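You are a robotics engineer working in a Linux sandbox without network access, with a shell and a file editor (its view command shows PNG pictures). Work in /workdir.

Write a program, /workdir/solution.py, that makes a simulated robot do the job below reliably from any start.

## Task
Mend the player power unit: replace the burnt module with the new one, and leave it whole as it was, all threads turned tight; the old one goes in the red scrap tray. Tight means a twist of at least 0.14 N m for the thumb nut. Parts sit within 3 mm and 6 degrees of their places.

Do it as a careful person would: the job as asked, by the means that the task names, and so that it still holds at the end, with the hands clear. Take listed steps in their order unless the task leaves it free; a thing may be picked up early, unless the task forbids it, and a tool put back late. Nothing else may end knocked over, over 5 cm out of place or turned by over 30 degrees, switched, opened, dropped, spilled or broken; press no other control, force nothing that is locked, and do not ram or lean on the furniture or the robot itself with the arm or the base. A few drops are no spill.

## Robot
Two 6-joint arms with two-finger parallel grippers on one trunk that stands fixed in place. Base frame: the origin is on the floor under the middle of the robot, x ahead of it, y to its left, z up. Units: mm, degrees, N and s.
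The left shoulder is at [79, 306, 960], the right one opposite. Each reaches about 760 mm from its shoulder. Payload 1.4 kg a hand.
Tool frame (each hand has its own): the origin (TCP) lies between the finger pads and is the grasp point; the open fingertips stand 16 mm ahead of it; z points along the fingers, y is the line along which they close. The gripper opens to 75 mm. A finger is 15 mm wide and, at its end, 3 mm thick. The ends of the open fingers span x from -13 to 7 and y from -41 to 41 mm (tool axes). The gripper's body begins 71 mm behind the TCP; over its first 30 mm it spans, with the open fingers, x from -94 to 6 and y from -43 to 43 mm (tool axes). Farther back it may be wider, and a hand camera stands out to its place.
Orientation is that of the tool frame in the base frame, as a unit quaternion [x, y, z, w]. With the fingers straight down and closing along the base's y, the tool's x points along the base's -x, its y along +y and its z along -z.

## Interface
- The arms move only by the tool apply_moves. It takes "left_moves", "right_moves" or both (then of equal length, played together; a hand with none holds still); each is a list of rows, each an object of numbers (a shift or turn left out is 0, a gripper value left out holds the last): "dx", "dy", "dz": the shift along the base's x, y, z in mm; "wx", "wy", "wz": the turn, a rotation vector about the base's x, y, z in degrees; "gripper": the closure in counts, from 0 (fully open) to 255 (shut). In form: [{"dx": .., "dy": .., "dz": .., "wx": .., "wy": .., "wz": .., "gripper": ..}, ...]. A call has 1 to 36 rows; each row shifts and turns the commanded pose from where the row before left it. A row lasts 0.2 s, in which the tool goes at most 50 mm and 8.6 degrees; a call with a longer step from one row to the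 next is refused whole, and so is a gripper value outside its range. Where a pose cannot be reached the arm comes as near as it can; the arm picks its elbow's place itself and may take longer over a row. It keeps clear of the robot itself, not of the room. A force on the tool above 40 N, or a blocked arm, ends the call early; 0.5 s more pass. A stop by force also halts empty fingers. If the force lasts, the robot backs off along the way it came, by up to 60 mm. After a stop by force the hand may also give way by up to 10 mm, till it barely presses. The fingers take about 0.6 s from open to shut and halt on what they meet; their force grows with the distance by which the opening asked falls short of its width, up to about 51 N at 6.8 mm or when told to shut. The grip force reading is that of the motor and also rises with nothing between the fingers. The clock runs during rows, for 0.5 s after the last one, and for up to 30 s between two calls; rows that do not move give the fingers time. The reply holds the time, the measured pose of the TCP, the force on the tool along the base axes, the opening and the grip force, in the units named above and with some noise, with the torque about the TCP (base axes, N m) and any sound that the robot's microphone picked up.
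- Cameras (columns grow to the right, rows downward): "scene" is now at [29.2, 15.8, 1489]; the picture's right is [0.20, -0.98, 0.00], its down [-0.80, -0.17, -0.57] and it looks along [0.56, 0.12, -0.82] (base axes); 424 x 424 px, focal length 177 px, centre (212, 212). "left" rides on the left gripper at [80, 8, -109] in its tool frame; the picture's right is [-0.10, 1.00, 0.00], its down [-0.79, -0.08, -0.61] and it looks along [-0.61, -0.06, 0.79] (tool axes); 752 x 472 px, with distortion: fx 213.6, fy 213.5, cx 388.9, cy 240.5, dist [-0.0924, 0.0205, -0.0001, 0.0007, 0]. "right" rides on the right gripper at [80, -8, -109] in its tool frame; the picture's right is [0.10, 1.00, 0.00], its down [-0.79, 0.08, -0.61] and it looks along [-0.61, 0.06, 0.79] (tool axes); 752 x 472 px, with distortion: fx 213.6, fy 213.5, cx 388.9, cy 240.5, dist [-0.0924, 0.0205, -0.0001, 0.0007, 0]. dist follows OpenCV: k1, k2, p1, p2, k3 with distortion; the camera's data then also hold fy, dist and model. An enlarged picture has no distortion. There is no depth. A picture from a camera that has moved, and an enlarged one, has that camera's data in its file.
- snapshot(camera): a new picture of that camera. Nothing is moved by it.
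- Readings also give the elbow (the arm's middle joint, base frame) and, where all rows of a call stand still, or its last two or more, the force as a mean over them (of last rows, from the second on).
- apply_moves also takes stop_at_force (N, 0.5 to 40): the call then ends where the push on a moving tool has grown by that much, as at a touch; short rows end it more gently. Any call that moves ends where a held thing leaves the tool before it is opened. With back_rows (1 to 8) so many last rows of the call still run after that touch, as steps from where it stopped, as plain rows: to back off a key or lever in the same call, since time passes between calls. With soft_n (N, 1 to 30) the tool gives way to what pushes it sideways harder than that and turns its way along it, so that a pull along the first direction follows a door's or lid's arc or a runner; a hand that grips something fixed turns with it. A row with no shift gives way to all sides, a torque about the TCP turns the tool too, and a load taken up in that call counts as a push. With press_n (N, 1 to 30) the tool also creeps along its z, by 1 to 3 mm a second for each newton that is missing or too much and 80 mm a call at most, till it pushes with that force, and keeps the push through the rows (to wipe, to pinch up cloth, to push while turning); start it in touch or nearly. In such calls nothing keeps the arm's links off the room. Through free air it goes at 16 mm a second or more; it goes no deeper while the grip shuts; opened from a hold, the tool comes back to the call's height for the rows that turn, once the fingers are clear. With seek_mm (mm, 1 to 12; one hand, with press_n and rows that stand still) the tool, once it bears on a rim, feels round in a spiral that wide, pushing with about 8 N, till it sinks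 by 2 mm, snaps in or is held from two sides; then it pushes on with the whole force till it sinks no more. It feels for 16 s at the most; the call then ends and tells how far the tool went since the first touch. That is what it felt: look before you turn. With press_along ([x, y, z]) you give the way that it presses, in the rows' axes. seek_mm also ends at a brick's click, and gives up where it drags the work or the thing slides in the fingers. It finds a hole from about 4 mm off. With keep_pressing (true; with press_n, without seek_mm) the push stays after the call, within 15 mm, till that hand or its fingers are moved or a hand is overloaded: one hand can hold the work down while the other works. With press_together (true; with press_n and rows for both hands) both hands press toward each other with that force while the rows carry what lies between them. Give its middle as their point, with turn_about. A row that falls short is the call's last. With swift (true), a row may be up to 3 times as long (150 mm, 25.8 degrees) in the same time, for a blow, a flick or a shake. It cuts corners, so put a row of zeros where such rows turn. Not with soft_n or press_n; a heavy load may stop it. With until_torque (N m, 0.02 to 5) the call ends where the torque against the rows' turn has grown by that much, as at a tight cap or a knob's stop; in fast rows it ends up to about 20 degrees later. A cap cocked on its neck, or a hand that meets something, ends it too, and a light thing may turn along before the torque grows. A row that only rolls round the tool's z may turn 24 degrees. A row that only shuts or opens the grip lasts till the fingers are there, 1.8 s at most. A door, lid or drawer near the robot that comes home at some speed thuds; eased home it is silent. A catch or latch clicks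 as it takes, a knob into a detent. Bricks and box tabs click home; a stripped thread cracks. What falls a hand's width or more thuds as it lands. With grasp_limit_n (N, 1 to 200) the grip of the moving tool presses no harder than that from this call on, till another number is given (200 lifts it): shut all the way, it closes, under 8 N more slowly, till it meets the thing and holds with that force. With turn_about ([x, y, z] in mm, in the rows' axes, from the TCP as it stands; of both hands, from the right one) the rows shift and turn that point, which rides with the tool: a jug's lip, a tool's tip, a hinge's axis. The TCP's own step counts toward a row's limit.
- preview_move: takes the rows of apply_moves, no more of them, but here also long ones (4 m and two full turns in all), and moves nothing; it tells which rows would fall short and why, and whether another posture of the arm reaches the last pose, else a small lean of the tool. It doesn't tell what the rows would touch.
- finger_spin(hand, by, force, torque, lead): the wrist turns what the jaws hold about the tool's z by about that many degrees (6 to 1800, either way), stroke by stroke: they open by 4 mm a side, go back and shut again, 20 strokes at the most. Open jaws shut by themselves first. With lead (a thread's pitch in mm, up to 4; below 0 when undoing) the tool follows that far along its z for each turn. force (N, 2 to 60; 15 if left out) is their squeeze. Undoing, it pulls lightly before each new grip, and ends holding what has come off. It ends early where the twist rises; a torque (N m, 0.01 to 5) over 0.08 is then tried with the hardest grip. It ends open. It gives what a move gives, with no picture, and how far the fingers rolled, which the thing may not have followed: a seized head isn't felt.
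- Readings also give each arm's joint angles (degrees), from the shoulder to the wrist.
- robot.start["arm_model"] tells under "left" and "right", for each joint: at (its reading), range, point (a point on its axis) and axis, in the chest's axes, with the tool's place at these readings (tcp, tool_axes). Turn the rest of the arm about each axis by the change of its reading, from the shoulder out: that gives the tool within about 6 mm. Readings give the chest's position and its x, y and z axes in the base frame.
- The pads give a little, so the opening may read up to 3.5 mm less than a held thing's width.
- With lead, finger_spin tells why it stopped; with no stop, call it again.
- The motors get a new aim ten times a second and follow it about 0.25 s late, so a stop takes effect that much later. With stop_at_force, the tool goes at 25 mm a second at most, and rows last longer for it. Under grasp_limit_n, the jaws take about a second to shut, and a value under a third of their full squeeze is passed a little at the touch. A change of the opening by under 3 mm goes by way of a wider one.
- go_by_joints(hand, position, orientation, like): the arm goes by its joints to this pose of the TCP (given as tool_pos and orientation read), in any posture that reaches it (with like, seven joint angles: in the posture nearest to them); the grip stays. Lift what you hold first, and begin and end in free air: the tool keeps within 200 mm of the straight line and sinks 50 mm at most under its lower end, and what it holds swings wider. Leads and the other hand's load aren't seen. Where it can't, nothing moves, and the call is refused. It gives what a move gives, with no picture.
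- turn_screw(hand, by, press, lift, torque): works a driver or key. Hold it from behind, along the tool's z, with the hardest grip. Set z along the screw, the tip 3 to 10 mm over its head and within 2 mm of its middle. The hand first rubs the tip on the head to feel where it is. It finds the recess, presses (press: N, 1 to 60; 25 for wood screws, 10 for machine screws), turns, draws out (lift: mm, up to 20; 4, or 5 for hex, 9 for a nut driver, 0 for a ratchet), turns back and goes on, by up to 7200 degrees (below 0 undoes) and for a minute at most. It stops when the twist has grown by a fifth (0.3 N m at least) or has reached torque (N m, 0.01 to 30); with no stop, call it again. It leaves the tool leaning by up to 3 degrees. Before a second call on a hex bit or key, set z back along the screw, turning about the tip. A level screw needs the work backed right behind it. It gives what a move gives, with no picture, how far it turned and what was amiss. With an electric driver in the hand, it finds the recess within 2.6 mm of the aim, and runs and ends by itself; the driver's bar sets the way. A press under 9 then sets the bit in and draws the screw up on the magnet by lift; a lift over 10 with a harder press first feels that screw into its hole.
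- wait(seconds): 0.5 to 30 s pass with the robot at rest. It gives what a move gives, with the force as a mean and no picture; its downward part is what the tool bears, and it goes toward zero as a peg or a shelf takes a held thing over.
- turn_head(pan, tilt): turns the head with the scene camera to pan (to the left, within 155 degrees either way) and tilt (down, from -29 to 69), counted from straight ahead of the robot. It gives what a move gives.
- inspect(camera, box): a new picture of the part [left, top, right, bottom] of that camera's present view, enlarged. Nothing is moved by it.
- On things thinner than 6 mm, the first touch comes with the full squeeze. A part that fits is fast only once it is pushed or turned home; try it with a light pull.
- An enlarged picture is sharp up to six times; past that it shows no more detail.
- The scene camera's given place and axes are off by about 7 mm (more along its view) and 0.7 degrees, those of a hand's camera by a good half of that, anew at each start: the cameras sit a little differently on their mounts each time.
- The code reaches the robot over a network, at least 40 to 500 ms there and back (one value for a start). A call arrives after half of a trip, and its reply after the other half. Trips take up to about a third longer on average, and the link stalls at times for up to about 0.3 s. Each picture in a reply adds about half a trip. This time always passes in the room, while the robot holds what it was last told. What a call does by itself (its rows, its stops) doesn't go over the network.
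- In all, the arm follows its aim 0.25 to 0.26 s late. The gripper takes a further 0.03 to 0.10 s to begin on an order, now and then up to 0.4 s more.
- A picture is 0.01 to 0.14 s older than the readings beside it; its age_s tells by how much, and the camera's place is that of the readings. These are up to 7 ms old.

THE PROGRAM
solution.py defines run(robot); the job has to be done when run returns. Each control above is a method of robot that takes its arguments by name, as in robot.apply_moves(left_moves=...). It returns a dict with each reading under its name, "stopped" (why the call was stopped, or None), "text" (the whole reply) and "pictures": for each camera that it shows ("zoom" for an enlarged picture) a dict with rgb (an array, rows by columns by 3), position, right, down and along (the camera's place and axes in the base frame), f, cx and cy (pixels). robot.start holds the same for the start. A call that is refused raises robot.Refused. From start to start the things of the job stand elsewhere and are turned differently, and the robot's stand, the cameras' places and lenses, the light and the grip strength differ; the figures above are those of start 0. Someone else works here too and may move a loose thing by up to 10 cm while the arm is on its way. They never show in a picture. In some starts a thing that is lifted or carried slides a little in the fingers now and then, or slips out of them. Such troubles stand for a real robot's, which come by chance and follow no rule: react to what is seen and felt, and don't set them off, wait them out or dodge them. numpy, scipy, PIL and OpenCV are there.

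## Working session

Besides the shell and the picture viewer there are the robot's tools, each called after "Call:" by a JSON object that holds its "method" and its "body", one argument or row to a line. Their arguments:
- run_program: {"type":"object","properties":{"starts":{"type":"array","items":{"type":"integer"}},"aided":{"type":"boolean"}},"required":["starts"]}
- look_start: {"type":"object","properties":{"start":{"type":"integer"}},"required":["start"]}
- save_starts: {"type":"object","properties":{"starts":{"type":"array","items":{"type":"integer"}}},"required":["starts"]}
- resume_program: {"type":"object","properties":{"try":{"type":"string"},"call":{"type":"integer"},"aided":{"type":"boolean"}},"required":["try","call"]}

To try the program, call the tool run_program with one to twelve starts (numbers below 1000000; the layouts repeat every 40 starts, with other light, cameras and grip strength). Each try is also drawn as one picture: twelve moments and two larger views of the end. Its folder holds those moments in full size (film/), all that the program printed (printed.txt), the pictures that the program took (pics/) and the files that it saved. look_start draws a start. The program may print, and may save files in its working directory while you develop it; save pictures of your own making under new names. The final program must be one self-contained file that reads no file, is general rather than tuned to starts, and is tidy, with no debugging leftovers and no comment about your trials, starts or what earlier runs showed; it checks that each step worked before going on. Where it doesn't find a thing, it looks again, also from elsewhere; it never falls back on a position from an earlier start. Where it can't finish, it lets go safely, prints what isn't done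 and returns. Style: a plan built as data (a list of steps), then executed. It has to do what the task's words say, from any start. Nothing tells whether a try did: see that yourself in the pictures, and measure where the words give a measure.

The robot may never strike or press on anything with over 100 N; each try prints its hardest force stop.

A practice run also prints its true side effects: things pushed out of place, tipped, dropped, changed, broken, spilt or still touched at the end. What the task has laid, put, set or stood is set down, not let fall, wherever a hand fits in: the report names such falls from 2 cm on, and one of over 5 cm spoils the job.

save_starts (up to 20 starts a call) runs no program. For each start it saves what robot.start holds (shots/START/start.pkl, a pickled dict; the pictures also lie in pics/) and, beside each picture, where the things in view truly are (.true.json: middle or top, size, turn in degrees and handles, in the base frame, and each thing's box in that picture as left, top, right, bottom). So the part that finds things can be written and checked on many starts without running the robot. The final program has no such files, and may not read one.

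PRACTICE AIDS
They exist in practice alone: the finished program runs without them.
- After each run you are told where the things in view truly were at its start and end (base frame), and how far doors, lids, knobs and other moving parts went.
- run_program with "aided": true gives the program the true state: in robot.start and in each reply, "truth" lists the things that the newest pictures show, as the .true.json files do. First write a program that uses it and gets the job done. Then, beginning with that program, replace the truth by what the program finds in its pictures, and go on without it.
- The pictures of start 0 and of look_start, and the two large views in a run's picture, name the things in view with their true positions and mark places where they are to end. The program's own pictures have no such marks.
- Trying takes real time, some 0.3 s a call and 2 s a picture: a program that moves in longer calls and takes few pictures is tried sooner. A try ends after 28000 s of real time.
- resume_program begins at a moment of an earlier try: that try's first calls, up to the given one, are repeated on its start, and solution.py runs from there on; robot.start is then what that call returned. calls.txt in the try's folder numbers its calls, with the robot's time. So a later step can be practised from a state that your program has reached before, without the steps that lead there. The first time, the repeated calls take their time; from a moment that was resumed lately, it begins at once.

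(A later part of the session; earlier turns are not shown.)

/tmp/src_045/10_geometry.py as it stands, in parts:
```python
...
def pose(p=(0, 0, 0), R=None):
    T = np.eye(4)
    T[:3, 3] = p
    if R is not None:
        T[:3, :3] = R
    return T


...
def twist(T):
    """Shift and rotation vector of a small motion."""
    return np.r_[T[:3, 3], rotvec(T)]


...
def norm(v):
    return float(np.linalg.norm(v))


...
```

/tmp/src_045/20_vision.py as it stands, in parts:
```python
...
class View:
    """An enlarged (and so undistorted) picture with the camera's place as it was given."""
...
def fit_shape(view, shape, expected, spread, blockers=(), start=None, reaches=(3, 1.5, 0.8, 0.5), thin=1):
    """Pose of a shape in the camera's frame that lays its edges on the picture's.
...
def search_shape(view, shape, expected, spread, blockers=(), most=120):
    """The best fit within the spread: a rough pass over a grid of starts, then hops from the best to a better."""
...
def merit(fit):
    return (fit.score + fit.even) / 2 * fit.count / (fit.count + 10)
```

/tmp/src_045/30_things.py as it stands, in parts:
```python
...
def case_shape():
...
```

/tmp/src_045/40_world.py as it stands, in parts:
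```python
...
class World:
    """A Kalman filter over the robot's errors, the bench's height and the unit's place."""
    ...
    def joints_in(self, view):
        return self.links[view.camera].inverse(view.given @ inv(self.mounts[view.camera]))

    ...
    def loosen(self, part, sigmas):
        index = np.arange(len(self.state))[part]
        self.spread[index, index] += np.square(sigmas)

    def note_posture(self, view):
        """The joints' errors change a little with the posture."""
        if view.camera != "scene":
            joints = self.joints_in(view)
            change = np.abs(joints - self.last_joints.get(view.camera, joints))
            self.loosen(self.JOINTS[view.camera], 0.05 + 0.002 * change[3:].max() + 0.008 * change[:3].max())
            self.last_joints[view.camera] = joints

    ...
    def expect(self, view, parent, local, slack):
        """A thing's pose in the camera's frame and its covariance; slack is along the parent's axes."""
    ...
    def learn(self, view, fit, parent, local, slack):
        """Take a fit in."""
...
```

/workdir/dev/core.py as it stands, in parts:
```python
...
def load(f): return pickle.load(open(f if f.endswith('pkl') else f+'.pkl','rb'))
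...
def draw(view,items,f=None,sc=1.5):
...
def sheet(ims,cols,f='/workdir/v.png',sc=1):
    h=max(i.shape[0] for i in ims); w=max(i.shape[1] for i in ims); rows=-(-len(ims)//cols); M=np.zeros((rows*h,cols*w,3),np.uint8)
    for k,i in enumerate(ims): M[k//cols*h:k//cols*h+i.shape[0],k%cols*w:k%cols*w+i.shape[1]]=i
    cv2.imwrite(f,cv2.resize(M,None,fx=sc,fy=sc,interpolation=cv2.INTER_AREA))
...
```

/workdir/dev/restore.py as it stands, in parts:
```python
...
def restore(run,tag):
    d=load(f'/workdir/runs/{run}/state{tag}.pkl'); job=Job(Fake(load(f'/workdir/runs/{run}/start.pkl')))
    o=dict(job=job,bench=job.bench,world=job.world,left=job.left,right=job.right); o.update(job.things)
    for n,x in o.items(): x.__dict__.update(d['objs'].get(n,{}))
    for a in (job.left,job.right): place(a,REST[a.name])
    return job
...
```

```bash
cd /workdir; R=runs/046_start44; python3 mont.py v.png 2 0 1 $R/v055_case.jpg $R/v056_case.jpg $R/v065_case.jpg $R/v067_case.jpg; cat src/20_vision.py
```

```text
# ---------------------------------------------------------------- edge models and their fit to a picture

UP = np.array([0.0, 0.0, 1.0])
LIGHT = np.ones(3) / 3                  # colour steps across an edge, from outside to inside
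ORANGE = np.array([0.7, 0.0, -0.7])
GREEN = np.array([-0.35, 0.7, -0.35])
RED = np.array([0.7, -0.35, -0.35])
BLUE = np.array([-0.5, 0.0, 0.7])
CREAM = np.array([0.0, 0.3, 0.7])
ANY = np.zeros(3)


def rectangle(x0, x1, y0, y1):
    return np.array([(x0, y0), (x1, y0), (x1, y1), (x0, y1)], float)


def octagon(x, y, cut):
    half = np.array([(x - cut, -y), (x, cut - y), (x, y - cut), (x - cut, y)], float)
    return np.r_[half, -half]


def stadium(x, radius):
    a = np.radians(np.linspace(-90, 90, 7))
    half = np.c_[x + radius * np.cos(a), radius * np.sin(a)]
    return np.r_[half, -half]


def circle(x, y, radius, corners=20):
    a = np.arange(corners) * 2 * np.pi / corners
    return np.c_[x + radius * np.cos(a), y + radius * np.sin(a)]


class Solid:
    """A convex body, as the planes that bound it."""

    def __init__(self, corners):
        self.corners = np.array(corners, float)
        self.planes = np.unique(ConvexHull(corners).equations.round(4), axis=0)

    @classmethod
    def prism(cls, outline, z0, z1):
        return cls([(x, y, z) for x, y in outline for z in (z0, z1)])

    def crossing(self, eye, points, grow):
        """Where the rays from eye (0) through the points (1) enter the body; inf for a miss."""
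        height = self.planes[:, :3] @ eye + self.planes[:, 3] - grow
        slope = (points - eye) @ self.planes[:, :3].T + 1e-9
        at = -height / slope
        enter = np.where(slope < 0, at, -np.inf).max(1)
        leave = np.where(slope > 0, at, np.inf).min(1)
        return np.where((enter < leave) & (leave > 0), enter, np.inf)


class Shape:
    """Points along the edges of a thing, and the solids that can hide them."""

    def __init__(self, step=2.0, grain=4.0, period=0.0, tolerance=0.35):
        self.step, self.solids = step, []
        self.tolerance = tolerance              # by which a true edge may miss the model's
        self.period = period                    # after which its pattern repeats along x
        self.grain = grain                      # a fit finds its way from about this far off
        self.edges = np.zeros((0, 6, 3))        # point, tangent, inward, two face normals, colour step

    def edge(self, a, b, inward, colour, faces=(UP, UP), step=None):
        """With two like faces it is a painted line, else it counts where it is the outline."""
        a, b = np.array(a, float), np.array(b, float)
        count = max(1, int(norm(b - a) / (step or self.step)))
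        rows = [(a + (b - a) * (i + 0.5) / count, (b - a) / norm(b - a), inward, *faces, colour)
                for i in range(count)]
        self.edges = np.concatenate([self.edges, np.array(rows, float)])
        return self

    def patch(self, outline, z, colour, step=None, face=UP):
        """A level area; outlines run counter-clockwise."""
        for a, b in zip(outline, np.roll(outline, -1, 0)):
            self.edge((*a, z), (*b, z), np.cross(UP, (*(b - a), 0)), colour, (face, face), step)
        return self

    def bar(self, x, half, y, z0, z1):
        """A light upright bar on each of the two long sides."""
        for side, edge in product((1, -1), repeat=2):
            face = (0, side, 0)
            self.edge((x + half * edge, y * side, z0), (x + half * edge, y * side, z1), (-edge, 0, 0), LIGHT, (face, face), 2.7)
        return self

    def prism(self, outline, z0, z1, colour=None, bevel=0.0):
        """An upright body; without a colour it only hides what lies behind it."""
        sides = (np.roll(outline, -1, 0) - outline)[:, ::-1] * (1, -1)
        sides /= np.linalg.norm(sides, axis=1)[:, None]
        before = np.roll(sides, 1, 0)
        mitre = (sides + before) / (1 + (sides * before).sum(1))[:, None]
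        levels = [(z0, bevel), (z0 + bevel, 0), (z1 - bevel, 0), (z1, bevel)] if bevel else [(z0, 0), (z1, 0)]
        rings = [np.c_[outline - inset * mitre, np.full(len(outline), z)] for z, inset in levels]
        self.solids.append(Solid(np.concatenate(rings)))
        if colour is None:
            return self
        for i, (side, other) in enumerate(zip(np.c_[sides, 0 * sides[:, 0]], np.c_[before, 0 * sides[:, 0]])):
            faces = [-UP, side - UP, side, side + UP, UP] if bevel else [-UP, side, UP]
            for ring, below, above in zip(rings, faces, faces[1:]):
                self.edge(ring[i], ring[(i + 1) % len(ring)], -below - above, colour, (below, above))
            self.edge((*outline[i], z0 + bevel), (*outline[i], z1 - bevel), -side - other, colour, (side, other))
        return self

    def visible(self, T, blockers=()):
        """The edge points that show; T and the blockers' poses are in the camera's frame."""
        eye = inv(T)[:3, 3]
        facing = np.einsum("nij,nj->ni", self.edges[:, 3:5], eye - self.edges[:, 0]) > 0
        painted = (self.edges[:, 3] == self.edges[:, 4]).all(1)
        shown = np.where(painted, facing[:, 0], facing[:, 0] != facing[:, 1])
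        edges, painted = self.edges[shown], painted[shown]
        shown = np.ones(len(edges), bool)
        for solid in self.solids:
            shown &= solid.crossing(eye, edges[:, 0], -0.2) > np.where(painted, 0.997, 1e6)
        for solid, place in blockers:
            to_solid = inv(place)
            shown &= solid.crossing(to_solid[:3, 3], apply(to_solid @ T, edges[:, 0]), 0.8) > 1
        return edges[shown]


class View:
    """An enlarged (and so undistorted) picture with the camera's place as it was given."""

    def __init__(self, picture, camera):
        self.camera, self.rgb, self.focal = camera, picture["rgb"], picture["f"]
        self.centre = np.array([picture["cx"], picture["cy"]]) - 0.5
        u, _, vt = np.linalg.svd(np.array([picture["right"], picture["down"], picture["along"]]).T)
        self.given = pose(picture["position"], u @ vt)
        self.smooth = cv2.GaussianBlur(self.rgb.astype(np.float32), (0, 0), 0.8) + 20

    def project(self, points):
        return points[..., :2] / np.maximum(points[..., 2:], 1) * self.focal + self.centre

    def inside(self, pixels, border=0):
        size = np.array(self.rgb.shape[1::-1])
        return ((pixels >= border) & (pixels <= size - 1 - border)).all(-1)

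    def sample(self, pixels):
        pixels = pixels.astype(np.float32)
        return cv2.remap(self.smooth, pixels[..., 0], pixels[..., 1], cv2.INTER_LINEAR,
                         borderMode=cv2.BORDER_REPLICATE)

    def edge_candidates(self, pixels, normals, colours, reach):
        """Offsets and strengths of the colour steps that lie across each edge point."""
        offsets = np.arange(-reach - 2, reach + 3.0)
        lines = pixels[:, None] + normals[:, None] * offsets[:, None]
        aside = 1.5 * normals[:, None, ::-1] * (1, -1)
        profile = self.sample(lines - aside) + self.sample(lines) + self.sample(lines + aside)
        level = (profile[:, 2:] + profile[:, :-2]) / 4 + profile.mean(1, keepdims=True) / 2
        change = (profile[:, 2:] - profile[:, :-2]) / level
        response = np.where(colours.any(1)[:, None], (change * colours[:, None]).sum(-1),
                            np.sqrt((change ** 2).mean(-1)))
        a, b, c = response[:, :-2], response[:, 1:-1], response[:, 2:]
        peak = (b > a) & (b >= c) & (b > 0.04)
        fine = np.where(peak, 0.5 * (a - c) / np.minimum(a - 2 * b + c, -1e-6), 0)
        return offsets[2:-2] + fine, np.where(peak, b / (np.abs(b) + 0.15), 0)


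Fit = namedtuple("Fit", "pose score count information even")


def fit_shape(view, shape, expected, spread, blockers=(), start=None, reaches=(3, 1.5, 0.8, 0.5), thin=1):
    """Pose of a shape in the camera's frame that lays its edges on the picture's.

    spread is the covariance of the expected pose in the shape's own frame. The score is the
    share of the visible edge points that found an edge; in the even one all sides count alike.
    """
    T = expected if start is None else start
    stiffness = np.linalg.inv(spread)
    for reach in reaches:
        edges = shape.visible(T, blockers)[::thin]
        edges = edges[view.inside(view.project(apply(T, edges[:, 0])), 4)]
        if len(edges) < 6:
            return Fit(T, 0.0, 0, np.zeros((6, 6)), 0.0)
        points = edges[:, 0]
        seen = apply(T, points)
        pixels, scale = view.project(seen), view.focal / np.median(seen[:, 2])
        normals = (view.project(apply(T, points + 0.1 * edges[:, 1])) - pixels)[:, ::-1] * (1, -1)
        inward = view.project(apply(T, points + 0.1 * edges[:, 2])) - pixels
        normals *= (np.sign((normals * inward).sum(1)) / (np.linalg.norm(normals, axis=1) + 1e-9))[:, None]
        offsets, strength = view.edge_candidates(pixels, normals, edges[:, 5], int(max(reach * scale, 2)) + 1)
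        trust = min(1.0, 30 / len(points)) / max(0.2 * scale, 0.5, 0.3 * reach * scale) ** 2
        for share in (0.7, 0.7, 0.5, 0.4, 0.4):
            seen = apply(T, points)
            misses = offsets - ((view.project(seen) - pixels) * normals).sum(1)[:, None]
            weights = strength / (1 + (misses / max(share * reach * scale, 0.6)) ** 2) ** 2
            best = np.arange(len(points)), weights.argmax(1)
            miss, weight = misses[best], weights[best] * trust
            slope = np.c_[normals, -(normals * seen[:, :2]).sum(1) / seen[:, 2]] * view.focal / seen[:, 2:]
            slope = slope @ T[:3, :3]
            jacobian = np.c_[slope, np.radians(np.cross(points, slope))]
            information = (jacobian.T * weight) @ jacobian
            pull = (jacobian.T * weight) @ miss + stiffness @ twist(inv(T) @ expected)
            T = T @ untwist(np.linalg.solve(information + stiffness, pull))
    found = (weight > 0) & (np.abs(miss) < max(1.0, max(0.7 * reaches[-1], shape.tolerance) * scale))
    rarity = 1 / ((normals @ normals.T > 0.8).sum(1) + 2)
    return Fit(T, found.mean(), len(points), information, np.average(found, weights=rarity))


def doubts(shape, T, spread):
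    """Independent errors of one sigma as twists, and by how many mm each moves the edges across the view."""
    points = shape.edges[::5, 0]
    seen = apply(T, points)
    moves = np.concatenate([np.broadcast_to(np.eye(3), (len(points), 3, 3)),
                            np.radians(np.cross(np.eye(3), points[:, None]))], 1) @ T[:3, :3].T
    rays = seen / np.linalg.norm(seen, axis=1, keepdims=True)
    root = np.linalg.cholesky(spread)
    across = root.T @ np.cross(moves, rays[:, None])
    squares, modes = np.linalg.eigh(np.einsum("nik,njk->ij", across, across) / len(points))
    return (root @ modes).T[::-1], np.sqrt(np.abs(squares))[::-1]


def search_shape(view, shape, expected, spread, blockers=(), most=120):
    """The best fit within the spread: a rough pass over a grid of starts, then hops from the best to a better."""
    errors, sizes = doubts(shape, expected, spread)
    thin = max(1, len(shape.visible(expected)) // 70)

    def best_from(starts, reach):
        if len(starts) > 4:
            rough = [fit_shape(view, shape, expected, spread, blockers, T, (reach, 2), thin) for T in starts]
            starts = [fit.pose for fit in sorted(rough, key=merit)[-4:]]
        return max((fit_shape(view, shape, expected, spread, blockers, T) for T in starts), key=merit)

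    step = max(shape.grain, np.sqrt(np.pi * 9 * sizes[0] * sizes[1] / most))
    grid = np.mgrid[-15:16, -15:16].reshape(2, -1).T * step / sizes[:2]
    best = best_from([expected @ untwist(cell @ errors[:2]) for cell in grid if norm(cell) <= 3], step)
    hops = [(shape.period * count, 0, 0, 0, 0, 0) for count in (1, 2) if shape.period]
    hops += [error / size * length for error, size in zip(errors, sizes)
             for length in shape.grain * np.array([0.7, 1.5]) if length < 3 * size]
    while hops and best.score < 0.95:
        hopped = best_from([best.pose @ untwist(np.multiply(hop, side)) for hop in hops for side in (1, -1)], shape.grain)
        if merit(hopped) < merit(best) + 0.01:
            break
        best = hopped
    return unlocked(view, shape, best, spread, blockers) if 0 < shape.period < 5 else best


def unlocked(view, shape, best, spread, blockers):
    """Fine ribs also fit at a wrong distance or one rib off: try those poses, free of what was expected."""
    while best.even < 0.985:
        sight = best.pose[:3, 3] @ best.pose[:3, :3] / norm(best.pose[:3, 3])
        starts = [best.pose @ pose(depth * sight + (ribs * shape.period, 0, 0)) for ribs, depth in product((-1, 0, 1), (-7, -3, 3, 7))]
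        hopped = max((fit_shape(view, shape, T, spread, blockers) for T in starts), key=merit)
        if merit(hopped) < merit(best) + 0.015:
            break
        best = hopped
    return best


def merit(fit):
    return (fit.score + fit.even) / 2 * fit.count / (fit.count + 10)
```

View /workdir/v.png

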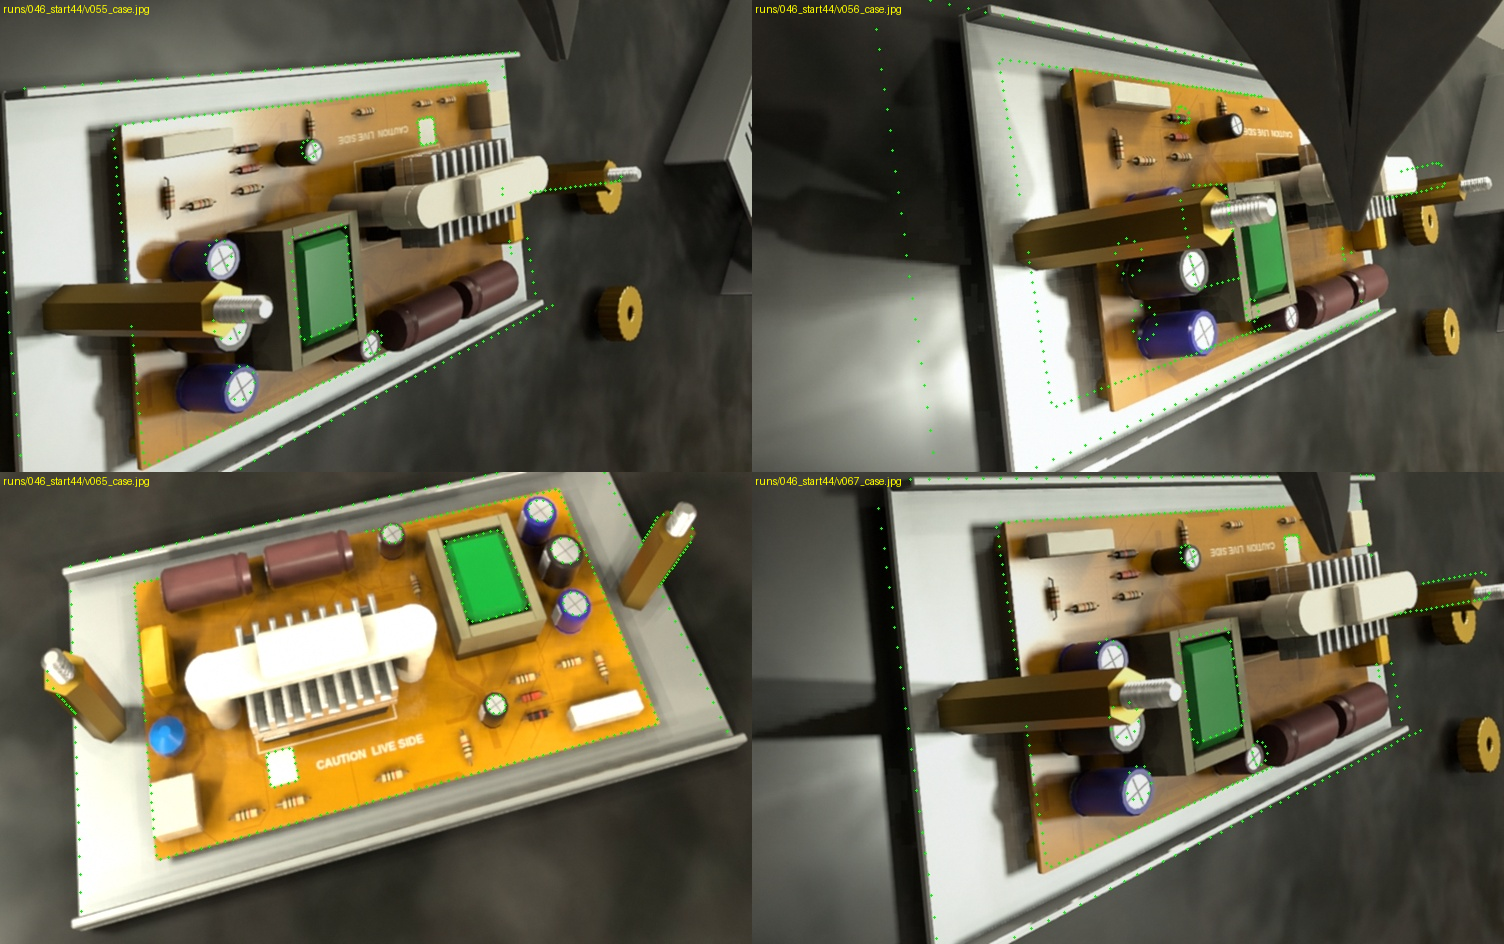

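```bash
cd /workdir; cat dev/nuts.py | head -20; cat dev/restore.py; cat > /tmp/t1.py <<'E'
import sys; sys.path.insert(0,'/workdir/dev')
from core import *
def vw(f):
    d=load(f); rgb=cv2.imdecode(d['png'],1); G=d['given']
    v=View(dict(rgb=rgb,f=d['f'],cx=d['c'][0]+.5,cy=d['c'][1]+.5,position=G[:3,3],right=G[:3,0],down=G[:3,1],along=G[:3,2]),d['camera']); return v,d
sh=case_shape(); ims=[]
for n in ('v055','v056','v067','v085'):
    v,d=vw('/workdir/runs/046_start44/%s_case.pkl'%n); f=Fit(*d['fit']); E=d['E']
    free=np.diag(np.square([20,20,20,8,8,8.]))
    t0=time.time()
    g=fit_shape(v,sh,f.pose,free,d['blockers']); g2=fit_shape(v,sh,g.pose,free,d['blockers'],reaches=(6,4,3,1.5,.8,.5))
    print(n,'%.2f'%merit(f),'free %.2f'%merit(g),twist(inv(E)@g.pose),'wide %.2f'%merit(g2),twist(inv(E)@g2.pose),'%.1f'%(time.time()-t0))
    sight=f.pose[:3,3]@f.pose[:3,:3]/norm(f.pose[:3,3])
    for dep in(-12,-6,6,12):
        h=fit_shape(v,sh,f.pose,free,d['blockers'],f.pose@pose(dep*sight)); print('    ',dep,'%.2f'%merit(h),twist(inv(E)@h.pose))
    ims.append(draw(v,[(sh,g2.pose,d['blockers'])],sc=1))
sheet(ims,2)
E
python3 /tmp/t1.py
```

```text
import sys; sys.path.insert(0,'/workdir/dev')
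from core import *
def vw(f):
    d=load(f); rgb=cv2.imdecode(d['png'],1); g=d['given']
    return View(dict(rgb=rgb,f=d['f'],cx=d['c'][0]+.5,cy=d['c'][1]+.5,position=g[:3,3],right=g[:3,0],down=g[:3,1],along=g[:3,2]),d['camera']),d
def shp(hub=6,bore=3.75,col=ANY):
    s=Shape(1.2).prism(circle(0,0,10.8),4,14,ORANGE,0.4).patch(circle(0,0,3.1,12),14,col,1.5)
    return s.prism(circle(0,0,hub,16),0,4,ORANGE).patch(circle(0,0,bore,16),0,ANY,1.5,-UP).patch(circle(0,0,hub-.2,24),0,ANY,1.5,-UP)
if __name__=='__main__':
  flip=pose((0,0,18),rot(x=180)); ims=[]
  S=shp()
  for st in (0,2,3,7):
    for f in sorted(glob.glob(f'/workdir/runs/032_start{st}/v*nut.pkl')):
        if 'find' in f: continue
        v,d=vw(f); T=d['fit'][0]; sp=np.diag(np.square([2,2,2,2,2,.1]))
        a=fit_shape(v,S,T,sp,d['blockers']); b=fit_shape(v,S,T@flip,sp,d['blockers'])
        ud=st==0 and int(f.split('/v')[-1][:3])>140
        print(f[-28:],'UD' if ud else '  ','%.2f %d  %.2f %d  diff %.2f'%(a.score,a.count,b.score,b.count,merit(b)-merit(a)),'<<<' if ud!=(merit(b)>merit(a)) else '')
        if ud and len(ims)<6: ims.append(draw(v,[(S,b.pose,d['blockers'])],sc=1))
  sheet(ims,3,sc=.7)
import sys; sys.path.insert(0,'/workdir/dev')
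from plan40 import *
def restore(run,tag):
    d=load(f'/workdir/runs/{run}/state{tag}.pkl'); job=Job(Fake(load(f'/workdir/runs/{run}/start.pkl')))
    o=dict(job=job,bench=job.bench,world=job.world,left=job.left,right=job.right); o.update(job.things)
    for n,x in o.items(): x.__dict__.update(d['objs'].get(n,{}))
    for a in (job.left,job.right): place(a,REST[a.name])
    return job
def tell_grasp(job,th,g):
    T=job.bench.pose(th); tool=T@g.grip; a=g.arm
    return '%s w%d lean %.0f yaw %.0f side %.0f skew %.0f pinch z %.1f margin %.0f'%(a.name,g.width,lean_of(tool),wrap(hand_yaw(tool)-a.heading(tool[:3,3])),np.degrees(np.arcsin(tool[2,1])),norm(rotvec(g.grip@g.held))if 0 else apart(g.grip,inv(g.held))[1],(tool@inv(PINCH))[2,3]-job.world.bench()[2,3],a.margin(tool))
v055 0.62 free 0.76 [  5.42  11.14 -35.82  -4.9   -3.42  -0.2 ] wide 0.76 [  5.45  11.13 -35.8   -4.94  -3.44  -0.21] 0.2
     -12 0.76 [  5.42  11.14 -35.82  -4.89  -3.41  -0.2 ]
     -6 0.77 [  6.22  11.08 -35.38  -5.4   -3.28  -0.2 ]
     6 0.76 [  5.37  11.14 -35.86  -4.82  -3.38  -0.2 ]
     12 0.74 [  4.65  11.21 -36.34  -4.04  -3.09  -0.15]
v056 0.31 free 0.34 [ 5.58  2.91  4.53  2.44 -1.62  0.16] wide 0.39 [13.14  5.75 10.53 -3.98 -1.71  0.03] 0.2
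     -12 0.35 [ 6.89  4.68  8.   -3.77 -0.1  -0.88]
     -6 0.34 [ 2.93  3.77  5.68 -3.84 -0.32 -0.99]
     6 0.33 [ 4.8   2.89  4.68  3.2  -1.59  0.19]
     12 0.34 [-7.33 -0.47 -4.43  0.33 -0.84 -0.32]
v067 0.62 free 0.85 [-3.8   1.    3.58 -3.43 -1.8   0.16] wide 0.85 [-3.79  1.    3.59 -3.45 -1.8   0.16] 0.2
     -12 0.87 [-2.99  0.95  3.96 -3.84 -1.56  0.22]
     -6 0.87 [-2.99  0.96  3.96 -3.85 -1.56  0.22]
     6 0.85 [-3.8   1.    3.58 -3.43 -1.8   0.16]
     12 0.83 [-3.84  1.    3.55 -3.28 -1.78  0.17]
v085 0.60 free 0.85 [ 1.74  0.04  0.28 -3.68 -2.1   0.11] wide 0.85 [ 1.74  0.04  0.29 -3.69 -2.1   0.11] 0.1
     -12 0.87 [ 2.53  0.    0.63 -4.05 -1.89  0.15]
     -6 0.87 [ 2.54  0.    0.64 -4.06 -1.89  0.15]
     6 0.85 [ 1.74  0.04  0.28 -3.68 -2.1   0.11]
     12 0.85 [ 1.76  0.04  0.29 -3.68 -2.1   0.11]
```

```bash
cd /workdir; cat > /tmp/t2.py <<'E'
import sys; sys.path.insert(0,'/workdir/dev')
from restore import *
from nuts import vw
R='046_start44'; job=restore(R,5); w=job.world; sh=job.things['case'].shape
def bl(d,v): return d['blockers']
v,d=vw(f'/workdir/runs/{R}/v054_fingers.pkl'); w.note_posture(v)
tool=lambda s: w.tool('right',w.joints_in(v),s)
w.learn(v,Fit(*d['fit']),tool,np.eye(4),np.zeros(6)); print('mount',w.state[18:24])
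free=np.diag(np.square([20,20,20,8,8,8.]))
for n in ('v055','v056','v067','v068'):
    v,d=vw(f'/workdir/runs/{R}/{n}_case.pkl'); w.note_posture(v); w.loosen(World.UNIT,(.5,.5,.3))
    seen,own,S=w.expect(v,w.unit,np.eye(4),np.zeros(6)); E=seen(w.state)
    f=search_shape(v,sh,E,S,d['blockers']); g=f
    for i in range(3): g=fit_shape(v,sh,g.pose,free,d['blockers'])
    e=twist(inv(E)@g.pose); N=np.linalg.inv(g.information)
    print(n,'%.2f'%merit(f),twist(inv(E)@f.pose),'free %.2f'%merit(g),e,'sig',np.sqrt(np.diag(S)),'noise',np.sqrt(np.diag(N)),'maha %.1f'%np.sqrt(e@np.linalg.solve(S+N,e)))
    w.learn(v,g,w.unit,np.eye(4),np.zeros(6)); print('   resid',twist(inv(seen(w.state))@g.pose),'joints',w.state[6:12],'mount',w.state[18:24],'left',w.state[:6],w.state[30:])
E
python3 /tmp/t2.py
```

```text
mount [-0.78 -2.71 -6.6   0.    0.07  0.15]
v055 0.62 [  4.21  11.54 -36.36  -1.62  -1.75  -0.31] free 0.76 [  5.45  11.13 -35.8   -4.94  -3.43  -0.21] sig [21.36 22.76 29.11  2.4   3.22  3.2 ] noise [0.47 0.11 0.38 0.42 0.27 0.11] maha 5.1
   resid [ 0.57 -0.11  0.35 -0.72 -0.38 -0.05] joints [ 2.43 -4.48  4.77 -5.01  2.49 -1.28] mount [-0.53 -2.6  -6.74  0.04 -0.02  0.1 ] left [ 0.16  0.31 -0.86  0.47  2.22 -5.01] [447.68 221.45 -92.77 751.57]
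v056 0.83 [-7.05  0.28  7.75 -0.25  0.27  0.14] free 0.86 [-6.56  0.46  7.23 -0.83 -0.41 -0.07] sig [2.42 2.61 3.14 0.47 0.43 0.44] noise [0.3  0.1  0.24 0.31 0.26 0.13] maha 4.5
   resid [ 0.17  0.04 -0.13 -0.2  -0.25 -0.03] joints [ 1.93 -2.97  5.58 -7.85  1.64 -2.23] mount [-0.45 -2.68 -6.85 -0.01 -0.05  0.09] left [ 0.41  0.68 -0.95  0.21  2.28 -5.13] [449.77 224.79 -92.11 749.32]
v067 0.85 [ 2.78  0.31 -3.61 -0.16 -0.4  -0.06] free 0.85 [ 2.7   0.33 -3.71 -0.02 -0.37 -0.05] sig [1.94 2.06 2.45 0.32 0.33 0.4 ] noise [0.34 0.1  0.28 0.32 0.22 0.11] maha 1.7
   resid [-0.07  0.02 -0.07  0.1   0.02  0.  ] joints [ 1.93 -3.01  5.27 -7.92  1.33 -2.27] mount [-0.45 -2.7  -6.88 -0.02 -0.05  0.1 ] left [ 0.45  0.75 -0.95  0.14  2.29 -5.16] [450.16 225.2  -91.84 748.8 ]
v068 0.88 [-2.64 -0.5   3.3   0.14  0.3   0.06] free 0.84 [-2.55 -0.47  3.24 -0.1   0.21  0.03] sig [1.76 1.97 2.34 0.28 0.3  0.39] noise [0.31 0.1  0.24 0.31 0.28 0.13] maha 1.9
   resid [ 0.05  0.   -0.01 -0.17 -0.06 -0.  ] joints [ 1.72 -2.64  5.32 -8.07  1.11 -2.46] mount [-0.46 -2.71 -6.9  -0.03 -0.05  0.1 ] left [ 0.49  0.82 -0.96  0.1   2.3  -5.2 ] [450.52 225.95 -91.74 748.4 ]
```

```bash
cd /workdir; R=runs/046_start63; awk '/===== 4/{f=1} f' $R/log.txt | cut -c1-170 | sed -n '10,36p'; ls $R | grep find_cover | grep jpg | head -8; cat src/35_search.py; sed -n 1,94p src/30_things.py
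```

```text
329.9 #156 v049_cover l sc 0.99 n 509 d [ 0.4  0.1 -0.3] [ 0.2 -0.  -0.1] 1.3s
336.0 #157 l travel<set_down U [-219.5   21.9  142.5] F [0.6, 0.4, 0.2] op 52.5   
338.1 #158 l travel<set_down U [-220.6   21.9  142. ] F [0.2, 0.4, -0.6] op 37.6   
   DROPPED cover [([-143.0, 11.0, 45.0], 11)]
!!!!! take_off cover: the left arm DROP TEST row 6 of 16
338.1 #160 v050_find_cover l [] 3.4s
344.8 #161 l travel<stand_back U [-188.7 -217.   220.1] F [0.9, 0.4, 0.0] op 37.6   
344.8 #165 v051_find_cover s ['0.61 [477. 374. 778.] y-58 t0'] 9.8s
355.5 #166 l travel<go_over U [-155.7   17.7  135.3] F [-1.8, -0.3, -0.5] op 50.6   
355.5 #167 v052_tray l sc 1.00 n 126 d [-4.  -8.  -3.9] [ 0.1 -1.1  0.5] 3.7s
355.5 #168 v053_find_cover l [] 3.4s
355.5 #168 v054_find_cover s [] 6.2s
369.4 #169 l travel<go_over U [-177.9  -29.3   99.3] F [0.8, -0.2, 0.1] op 50.6   
369.4 #170 v055_find_cover l [] 7.8s
375.6 #171 l travel<go_over U [-184.3   68.9   99. ] F [-1.9, -1.2, 0.0] op 50.6   
375.6 #172 v056_find_cover l [] 2.3s
380.8 #173 l travel<go_over U [-328.2  -42.7   99.3] F [0.6, 0.1, 0.8] op 50.6   
380.8 #174 v057_find_cover l [] 0.0s
383.0 #175 l travel<go_over U [-327.    53.7  100. ] F [-2.5, -1.3, -0.4] op 50.6   
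383.0 #176 v058_find_cover l [] 0.0s
389.9 #177 l travel<go_over U [-27.7 -11.6 137.9] F [2.5, 0.8, -0.1] op 50.6   
389.9 #178 v059_tray l sc 1.00 n 127 d [0.3 1.4 0.8] [ 0.1 -0.1 -0.4] 2.3s
389.9 #179 v060_find_cover l [] 2.6s
397.5 #180 l travel<go_over U [-40.6  84.2 101.4] F [-2.2, 0.7, -0.7] op 50.6   
397.5 #181 v061_pad l sc 0.96 n 108 d [-13.4 -11.6  -6.3] [ 0.9 -0.2  0. ] 2.8s
397.5 #182 v062_find_cover l [] 0.1s
402.9 #183 l travel<go_over U [120.2   3.9 138.2] F [-1.3, 0.4, -0.8] op 50.6   
v001_find_cover.jpg
v050_find_cover.jpg
v051_find_cover.jpg
v053_find_cover.jpg
v054_find_cover.jpg
v055_find_cover.jpg
v056_find_cover.jpg
v057_find_cover.jpg


# ---------------------------------------------------------------- finding things on the bench

FAINT, LIKELY, SURE = 0.3, 0.58, 0.7    # the worth of a sighting


class BenchMap:
    """A picture laid out on the bench's plane; rows run along x and columns along y."""

    CORNER, EXTENT = np.array([200.0, -560.0]), np.array([600, 1320])

    def __init__(self, view, camera, height, pixel=1.5):
        self.eye, self.height, self.pixel = camera[:3, 3], height, pixel
        self.points = self.point(np.moveaxis(np.indices((self.EXTENT / pixel).astype(int)), 0, -1))
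        seen = apply(inv(camera), self.points)
        pixels = view.project(seen)
        self.shown = view.inside(pixels, 1) & (seen[..., 2] > 1)
        self.picture = view.sample(pixels)

    def point(self, cells):
        xy = self.CORNER + self.pixel * np.asarray(cells)
        return np.concatenate([xy, np.full(xy.shape[:-1] + (1,), self.height)], -1)

    def cells(self, points):
        """Where points of the room show on the map."""
        rays = points - self.eye
        return (self.eye[:2] + rays[:, :2] * (self.height - self.eye[2]) / rays[:, 2:] - self.CORNER) / self.pixel

    def raised(self, point, height):
        """Where the line of sight to a point of the map is that high over the bench."""
        return point + (self.eye - point) * height / (self.eye[2] - self.height)

    def likeness(self, paint):
        """From 0 to 1, how much each cell looks like this paint."""
        red, green, blue = np.moveaxis(np.log(self.picture), -1, 0)
        measures = (red - green, paint.red, 0.04), (blue - green, paint.blue, 0.04), (green, np.log(paint.light), 0.2)
        misses = sum(((value - np.clip(value, *limits)) / width) ** 2 for value, limits, width in measures)
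        return cv2.morphologyEx(np.float32(np.exp(-misses) * self.shown), cv2.MORPH_CLOSE, np.ones((3, 3)))

    def stencil(self, shape, T):
        """Weights that count the cells under the shape for it and those round it against it, and their first cell."""
        polygons = [self.cells(apply(T, solid.corners)) for solid in shape.solids]
        cells = np.concatenate(polygons)
        corner = np.floor(cells.min(0)).astype(int) - 4
        inside = np.zeros(np.ceil(cells.max(0)).astype(int) + 5 - corner, np.float32)
        for polygon in polygons:
            cv2.fillConvexPoly(inside, cv2.convexHull(np.int32(16 * (polygon - corner)[:, ::-1])), 1, shift=4)
        ring = cv2.dilate(inside, np.ones((7, 7))) - cv2.dilate(inside, np.ones((3, 3)))
        return inside / inside.sum() - 0.6 * ring / ring.sum(), corner

    def match(self, likeness, shape, T, reach=0):
        """How well the shape covers a patch of its paint when it is moved by up to reach cells, and that move in mm."""
        weights, corner = self.stencil(shape, T)
        size = np.add(weights.shape, 2 * reach)
        window = cv2.getRectSubPix(likeness, tuple(size[::-1]), tuple((corner - reach + (size - 1) / 2)[::-1]))
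        _, best, _, at = cv2.minMaxLoc(cv2.matchTemplate(window, weights, cv2.TM_CCORR))
        return best, self.pixel * (np.array(at[::-1]) - reach)

    def front_edge(self, behind, y0, y1):
        """x of the longest straight step in brightness that runs along the bench ahead of the robot."""
        columns = slice(*((np.array([y0, y1]) - self.CORNER[1]) / self.pixel).astype(int))
        level = np.log(cv2.GaussianBlur(self.picture.mean(2), (0, 0), 1.5))[:, columns]
        steps = np.abs(level[4:] - level[:-4]) * (self.shown[4:] & self.shown[:-4])[:, columns]
        profile = np.percentile(ndimage.maximum_filter1d(steps, 5, axis=0), 30, axis=1)
        x = self.CORNER[0] + self.pixel * (np.arange(len(profile)) + 2)
        profile[x > behind] = 0
        return x[profile >= 0.6 * profile.max()].max()

    def paper_corner(self, edge, right_of):
        """The near left corner of a big pale thing that stands behind the edge, if there is one."""
        points, level = self.points, self.picture.min(2)
        strip = self.shown & (points[..., 0] > edge) & (points[..., 0] < edge + 200)
        pale = strip & (points[..., 1] < right_of) & (level > 1.5 * np.percentile(level[strip], 25))
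        pale &= level > 0.75 * self.picture.max(2)
        labels, _ = ndimage.label(ndimage.binary_opening(pale, np.ones((9, 9))))
        areas = np.bincount(labels.ravel(), minlength=2)[1:] * self.pixel ** 2
        if areas.max() < 6000:
            return None
        x, y, _ = points[labels == areas.argmax() + 1].T
        return np.percentile(x, 0.5), np.percentile(y, 99.5)


def resting_turns(thing):
    """For each face on which it can lie, the turns that a search starts from."""
    yaws = np.linspace(0, 180, int(norm(thing.size[:2]) * np.pi / 9), endpoint=False)
    return [[rot(z=yaw) @ face for yaw in (yaws[:1] if thing.round and abs(face[2, 2]) > 0.5 else yaws)]
            for face in thing.faces]


def lowest(thing, T):
    return apply(T, thing.corners)[:, 2].min()


def levelled(thing, T, within=12):
    """The pose in which it lies flat on a face, or None if it leans."""
    axis = np.abs(T[2, :3]).argmax()
    turn = np.degrees(np.cross(T[:3, axis] * np.sign(T[2, axis]), UP))
    return turned(T, rot(*turn), apply(T, thing.middle)) if norm(turn) < within else None


def lying_at(thing, x, y, z, R):
    """The pose with this turn whose middle is over x, y and whose lowest corner is at z."""
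    middle = R @ thing.middle
    return pose((x - middle[0], y - middle[1], z - lowest(thing, pose(R=R))), R)


def patches(bench_map, likeness, thing, rise):
    """Poses at which the thing would cover a patch of its paint, the best first; the map is gone through tile by tile."""
    reach, found = int(max(thing.size.max() / 2, 24) / bench_map.pixel), []
    mass = cv2.boxFilter(likeness, -1, (int(thing.size.max() / bench_map.pixel),) * 2, normalize=False)
    worth = ndimage.maximum_filter(mass, 2 * reach) * bench_map.pixel ** 2 > 0.3 * np.sort(thing.size)[1:].prod()
    for cell in reach + 2 * reach * np.argwhere(worth[reach::2 * reach, reach::2 * reach]):
        x, y, _ = bench_map.raised(bench_map.point(cell), rise + thing.middle[2])
        for turns in resting_turns(thing):
            poses = [lying_at(thing, x, y, bench_map.height + rise, R) for R in turns]
            found.append(max(((*bench_map.match(likeness, thing.shape, T, reach), T) for T in poses), key=lambda m: m[0]))
    found.sort(key=lambda entry: -entry[0])
    scale = 1 - (rise + thing.middle[2]) / (bench_map.eye[2] - bench_map.height)
    return [shifted(T, *(scale * move)) for match, move, T in found if match > 0.2]


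def recognise(view, camera, thing, guesses, blockers, worth):
    """Fits of the thing at the most promising of these poses, on whichever face and at whatever slant, the best first."""
    back, thin = inv(camera), max(1, len(thing.shape.edges) // 250)
    tumbles = len(thing.faces) > 1
    tilt = 14 if tumbles else 2

    def fit(guess, **options):
        turn = np.kron(np.eye(2), guess[:3, :3].T)
        spread = turn @ np.diag(np.square([8, 8, 10, tilt, tilt, 12])) @ turn.T
        return fit_shape(view, thing.shape, back @ guess, spread, blockers, **options)

    def best(poses, count):
        rough = [(fit(T, reaches=(4, 2), thin=thin), T) for T in poses]
        rough.sort(key=lambda pair: -pair[0].even * pair[0].count / (pair[0].count + 30))
        return [fit(T, start=first.pose) for first, T in rough[:count]]

    def variants(T):
        if not tumbles:
            return [T @ flat(shift, 0, 0, 180) for shift in {thing.shape.period, -thing.shape.period}]
        core = np.concatenate([solid.corners for solid in thing.shape.solids]).mean(0)
        turns = [rot(z=yaw) @ rot(x=roll) for yaw in (0, 180) for roll in range(0, 360, 45)]
        sight = apply(inv(T), camera[:3, 3]) - core
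        facing = rot(*np.degrees(np.cross(UP * np.sign(sight[2]), sight / norm(sight))))
        turns += [facing @ R for R in turns[::4]] + [rot(y=25), rot(y=-25), rot(z=90)]
        return [T @ turned(np.eye(4), R, core) for R in turns]

    def distinct(fits):
        """The best at each place; a face that explains more of the picture goes before a bare outline."""
        kept = []
        for one in sorted(fits, key=lambda one: -worth(one) - 0.25 * np.log(one.count + 1)):
            if all(norm(np.cross(one.pose[:3, 3], other.pose[:3, 3])) > 25 * norm(one.pose[:3, 3]) for other in kept):
                kept.append(one)
        return sorted(kept, key=worth, reverse=True)
    fits = distinct(best(guesses, 14))[:4]
    return distinct(fits + [other for first in fits for other in best(variants(camera @ first.pose), 6)])


# ---------------------------------------------------------------- the things of the job
# Each thing's frame lies under its middle, x along its length; the cover's is that of the unit.

BENCH_HEIGHT = 750.0
NUTS = ("left nut", "right nut")
INNER_PARTS = ("clamp", "heat sink", "burnt module", "new module")
LANDMARKS = ("tray", "pad")
STUDS = (-78.0, 78.0)
SOCKET = (-20.0, -6.0)
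TRANSFORMER = (29.0, 8.0, 28.4)
TRAY_FLOOR = 4.0
NUT_DISC = (0.0, 0.0, 9.0)
FACES = (np.eye(3), rot(x=90), rot(x=-90), rot(x=180))  # upright, on either long side, upside down
PINCH = flat(0, 0, -11)                 # from the middle of the fingertips' pads to the TCP


def fingers_shape(opening):
    """The outline of both fingertips as the hand's camera sees it, in the tool's frame."""
    shape, facing = Shape(1.5), np.array([0.6, 0, -0.8])
    outline = np.array([(-24.1, 0, -8), (-4.9, 0, 15.4), (6.3, 0, 16), (7, 2.5, 16), (6.6, 7.8, -10.8), (7.3, 11.8, -22)])
    for side in (1, -1):
        corners = (outline + (0, opening / 2, 0)) * (1, side, 1)
        for a, b, step in zip(corners, corners[1:], (1.5, 1.5, 0.5, 1.5, 1.5)):
            shape.edge(a, b, (0, side, -1), ANY, (facing, facing), step)
    return shape


@lru_cache
def finger_solids(opening):
    tip = [(-5, 0, 16), (7, 0, 16), (-5, 3, 16), (7, 3, 16)]
    knee = [(-27, 0, -11), (7, 0, -11), (-27, 8, -11), (7, 8, -11)]
    root = [(-85, 0, -71), (7, 0, -71), (-85, 30, -71), (7, 30, -71)]
    return [Solid((np.array(corners) + (0, opening / 2, 0)) * (1, side, 1))
            for side in (1, -1) for corners in (tip + knee, knee + root)]


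@lru_cache
def hand_points(opening):
    """Points on the gripper and its camera, each with the room that it needs."""
    points = []
    for z in (16, 9, 2, -5, -12, -21, -30, -40, -50):
        front, thickness, room = (np.interp(-z, (-16, 11, 50), v) for v in ((-5, -27, -65), (3, 8, 22), (1, 2, 6)))
        points += [(x, side * (opening / 2 + y), z, room) for x in np.linspace(front, 7, 2 + int(-front / 11))
                   for y in (0, thickness) for side in (1, -1)]
    points += [(x, y, z, 5) for x in (-94, -69, -44, -19, 6) for y in (-43, 0, 43) for z in (-71, -101)]
    points += [(x, y, z, 5) for x, z in ((97, -96), (110, -114), (63, -122), (30, -135)) for y in (-29, 0, 29)]
    return np.array(points + [(-44, 0, -125, 45)], float)


def cover_shape():
    shape = Shape(period=8, tolerance=0.6).patch(rectangle(-88, 88, -49, 49), 36, LIGHT)
    for side in (1, -1):
        for x in range(-60, 61, 8):
            shape.patch(rectangle(x - 1.5, x + 1.5, 30 * side - 11, 30 * side + 11), 36, -LIGHT, step=7)
        shape.patch(side * np.array([(-56, -9.2), (-34, -9.2), (-45, 9.5)]), 36, -LIGHT, step=1.5)
    return shape.prism(rectangle(-22, 22, -6, 6), 36, 54).prism(rectangle(-88, 88, -49, 49), 0, 35.9)


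def nut_shape():
    shape = Shape(1.2).prism(circle(0, 0, 10.8), 4, 14, ORANGE, 0.4).patch(circle(0, 0, 3.1, 12), 14, ANY, 1.5)
    shape.prism(circle(0, 0, 6, 16), 0, 4, ORANGE)
    return shape.patch(circle(0, 0, 3.75, 16), 0, ANY, 1.5, -UP).patch(circle(0, 0, 5.8, 24), 0, ANY, 1.5, -UP)


def clamp_shape():
    shape = Shape(1.5).prism(stadium(26.4, 5.55), 8.5, 12, CREAM).prism(octagon(13.3, 5.55, 0.8), 11, 17.8, CREAM, 0.6)
    for side in (1, -1):
        shape.prism(circle(26.3 * side, 0, 5.65, 12), 0, 8.5, CREAM)
    return shape


def sink_shape():
    shape = Shape(1.5, grain=2, period=4.41).prism(rectangle(-18.5, 18.5, -12.6, 12.6), 0, 5.8, ANY)
    for x in np.arange(-4, 5) * 4.41:
        fin = rectangle(x - 0.98, x + 0.98, -12.55, 12.55)
        shape.prism(fin, 5.8, 12.65).patch(fin, 12.7, LIGHT, step=3).bar(x, 0.98, 12.6, 7, 12.5)
    return shape


def module_shape(colour):
    shape = Shape(1.5).prism(octagon(16, 10, 0.8), 4, 14, colour, 0.6).patch(rectangle(-14.7, -9.7, -9.5, 9.5), 14, LIGHT)
    for x in np.arange(-5.5, 6) * 2.54:
        shape.bar(x, 0.4, 7.6, 0, 3)
    return shape


def tray_shape():
    shape = Shape(tolerance=1.2).prism(rectangle(-44, 44, -39, 39), 0, TRAY_FLOOR)
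    shape.edges = Shape(3).prism(octagon(50, 45, 4.5), 0, 20, RED, 1.5).edges
    for side in (1, -1):
        shape.prism(side * rectangle(43, 49, -41, 41), 1, 19.4).prism(side * rectangle(-46, 46, 38, 44), 1, 19.4)
    return shape
```

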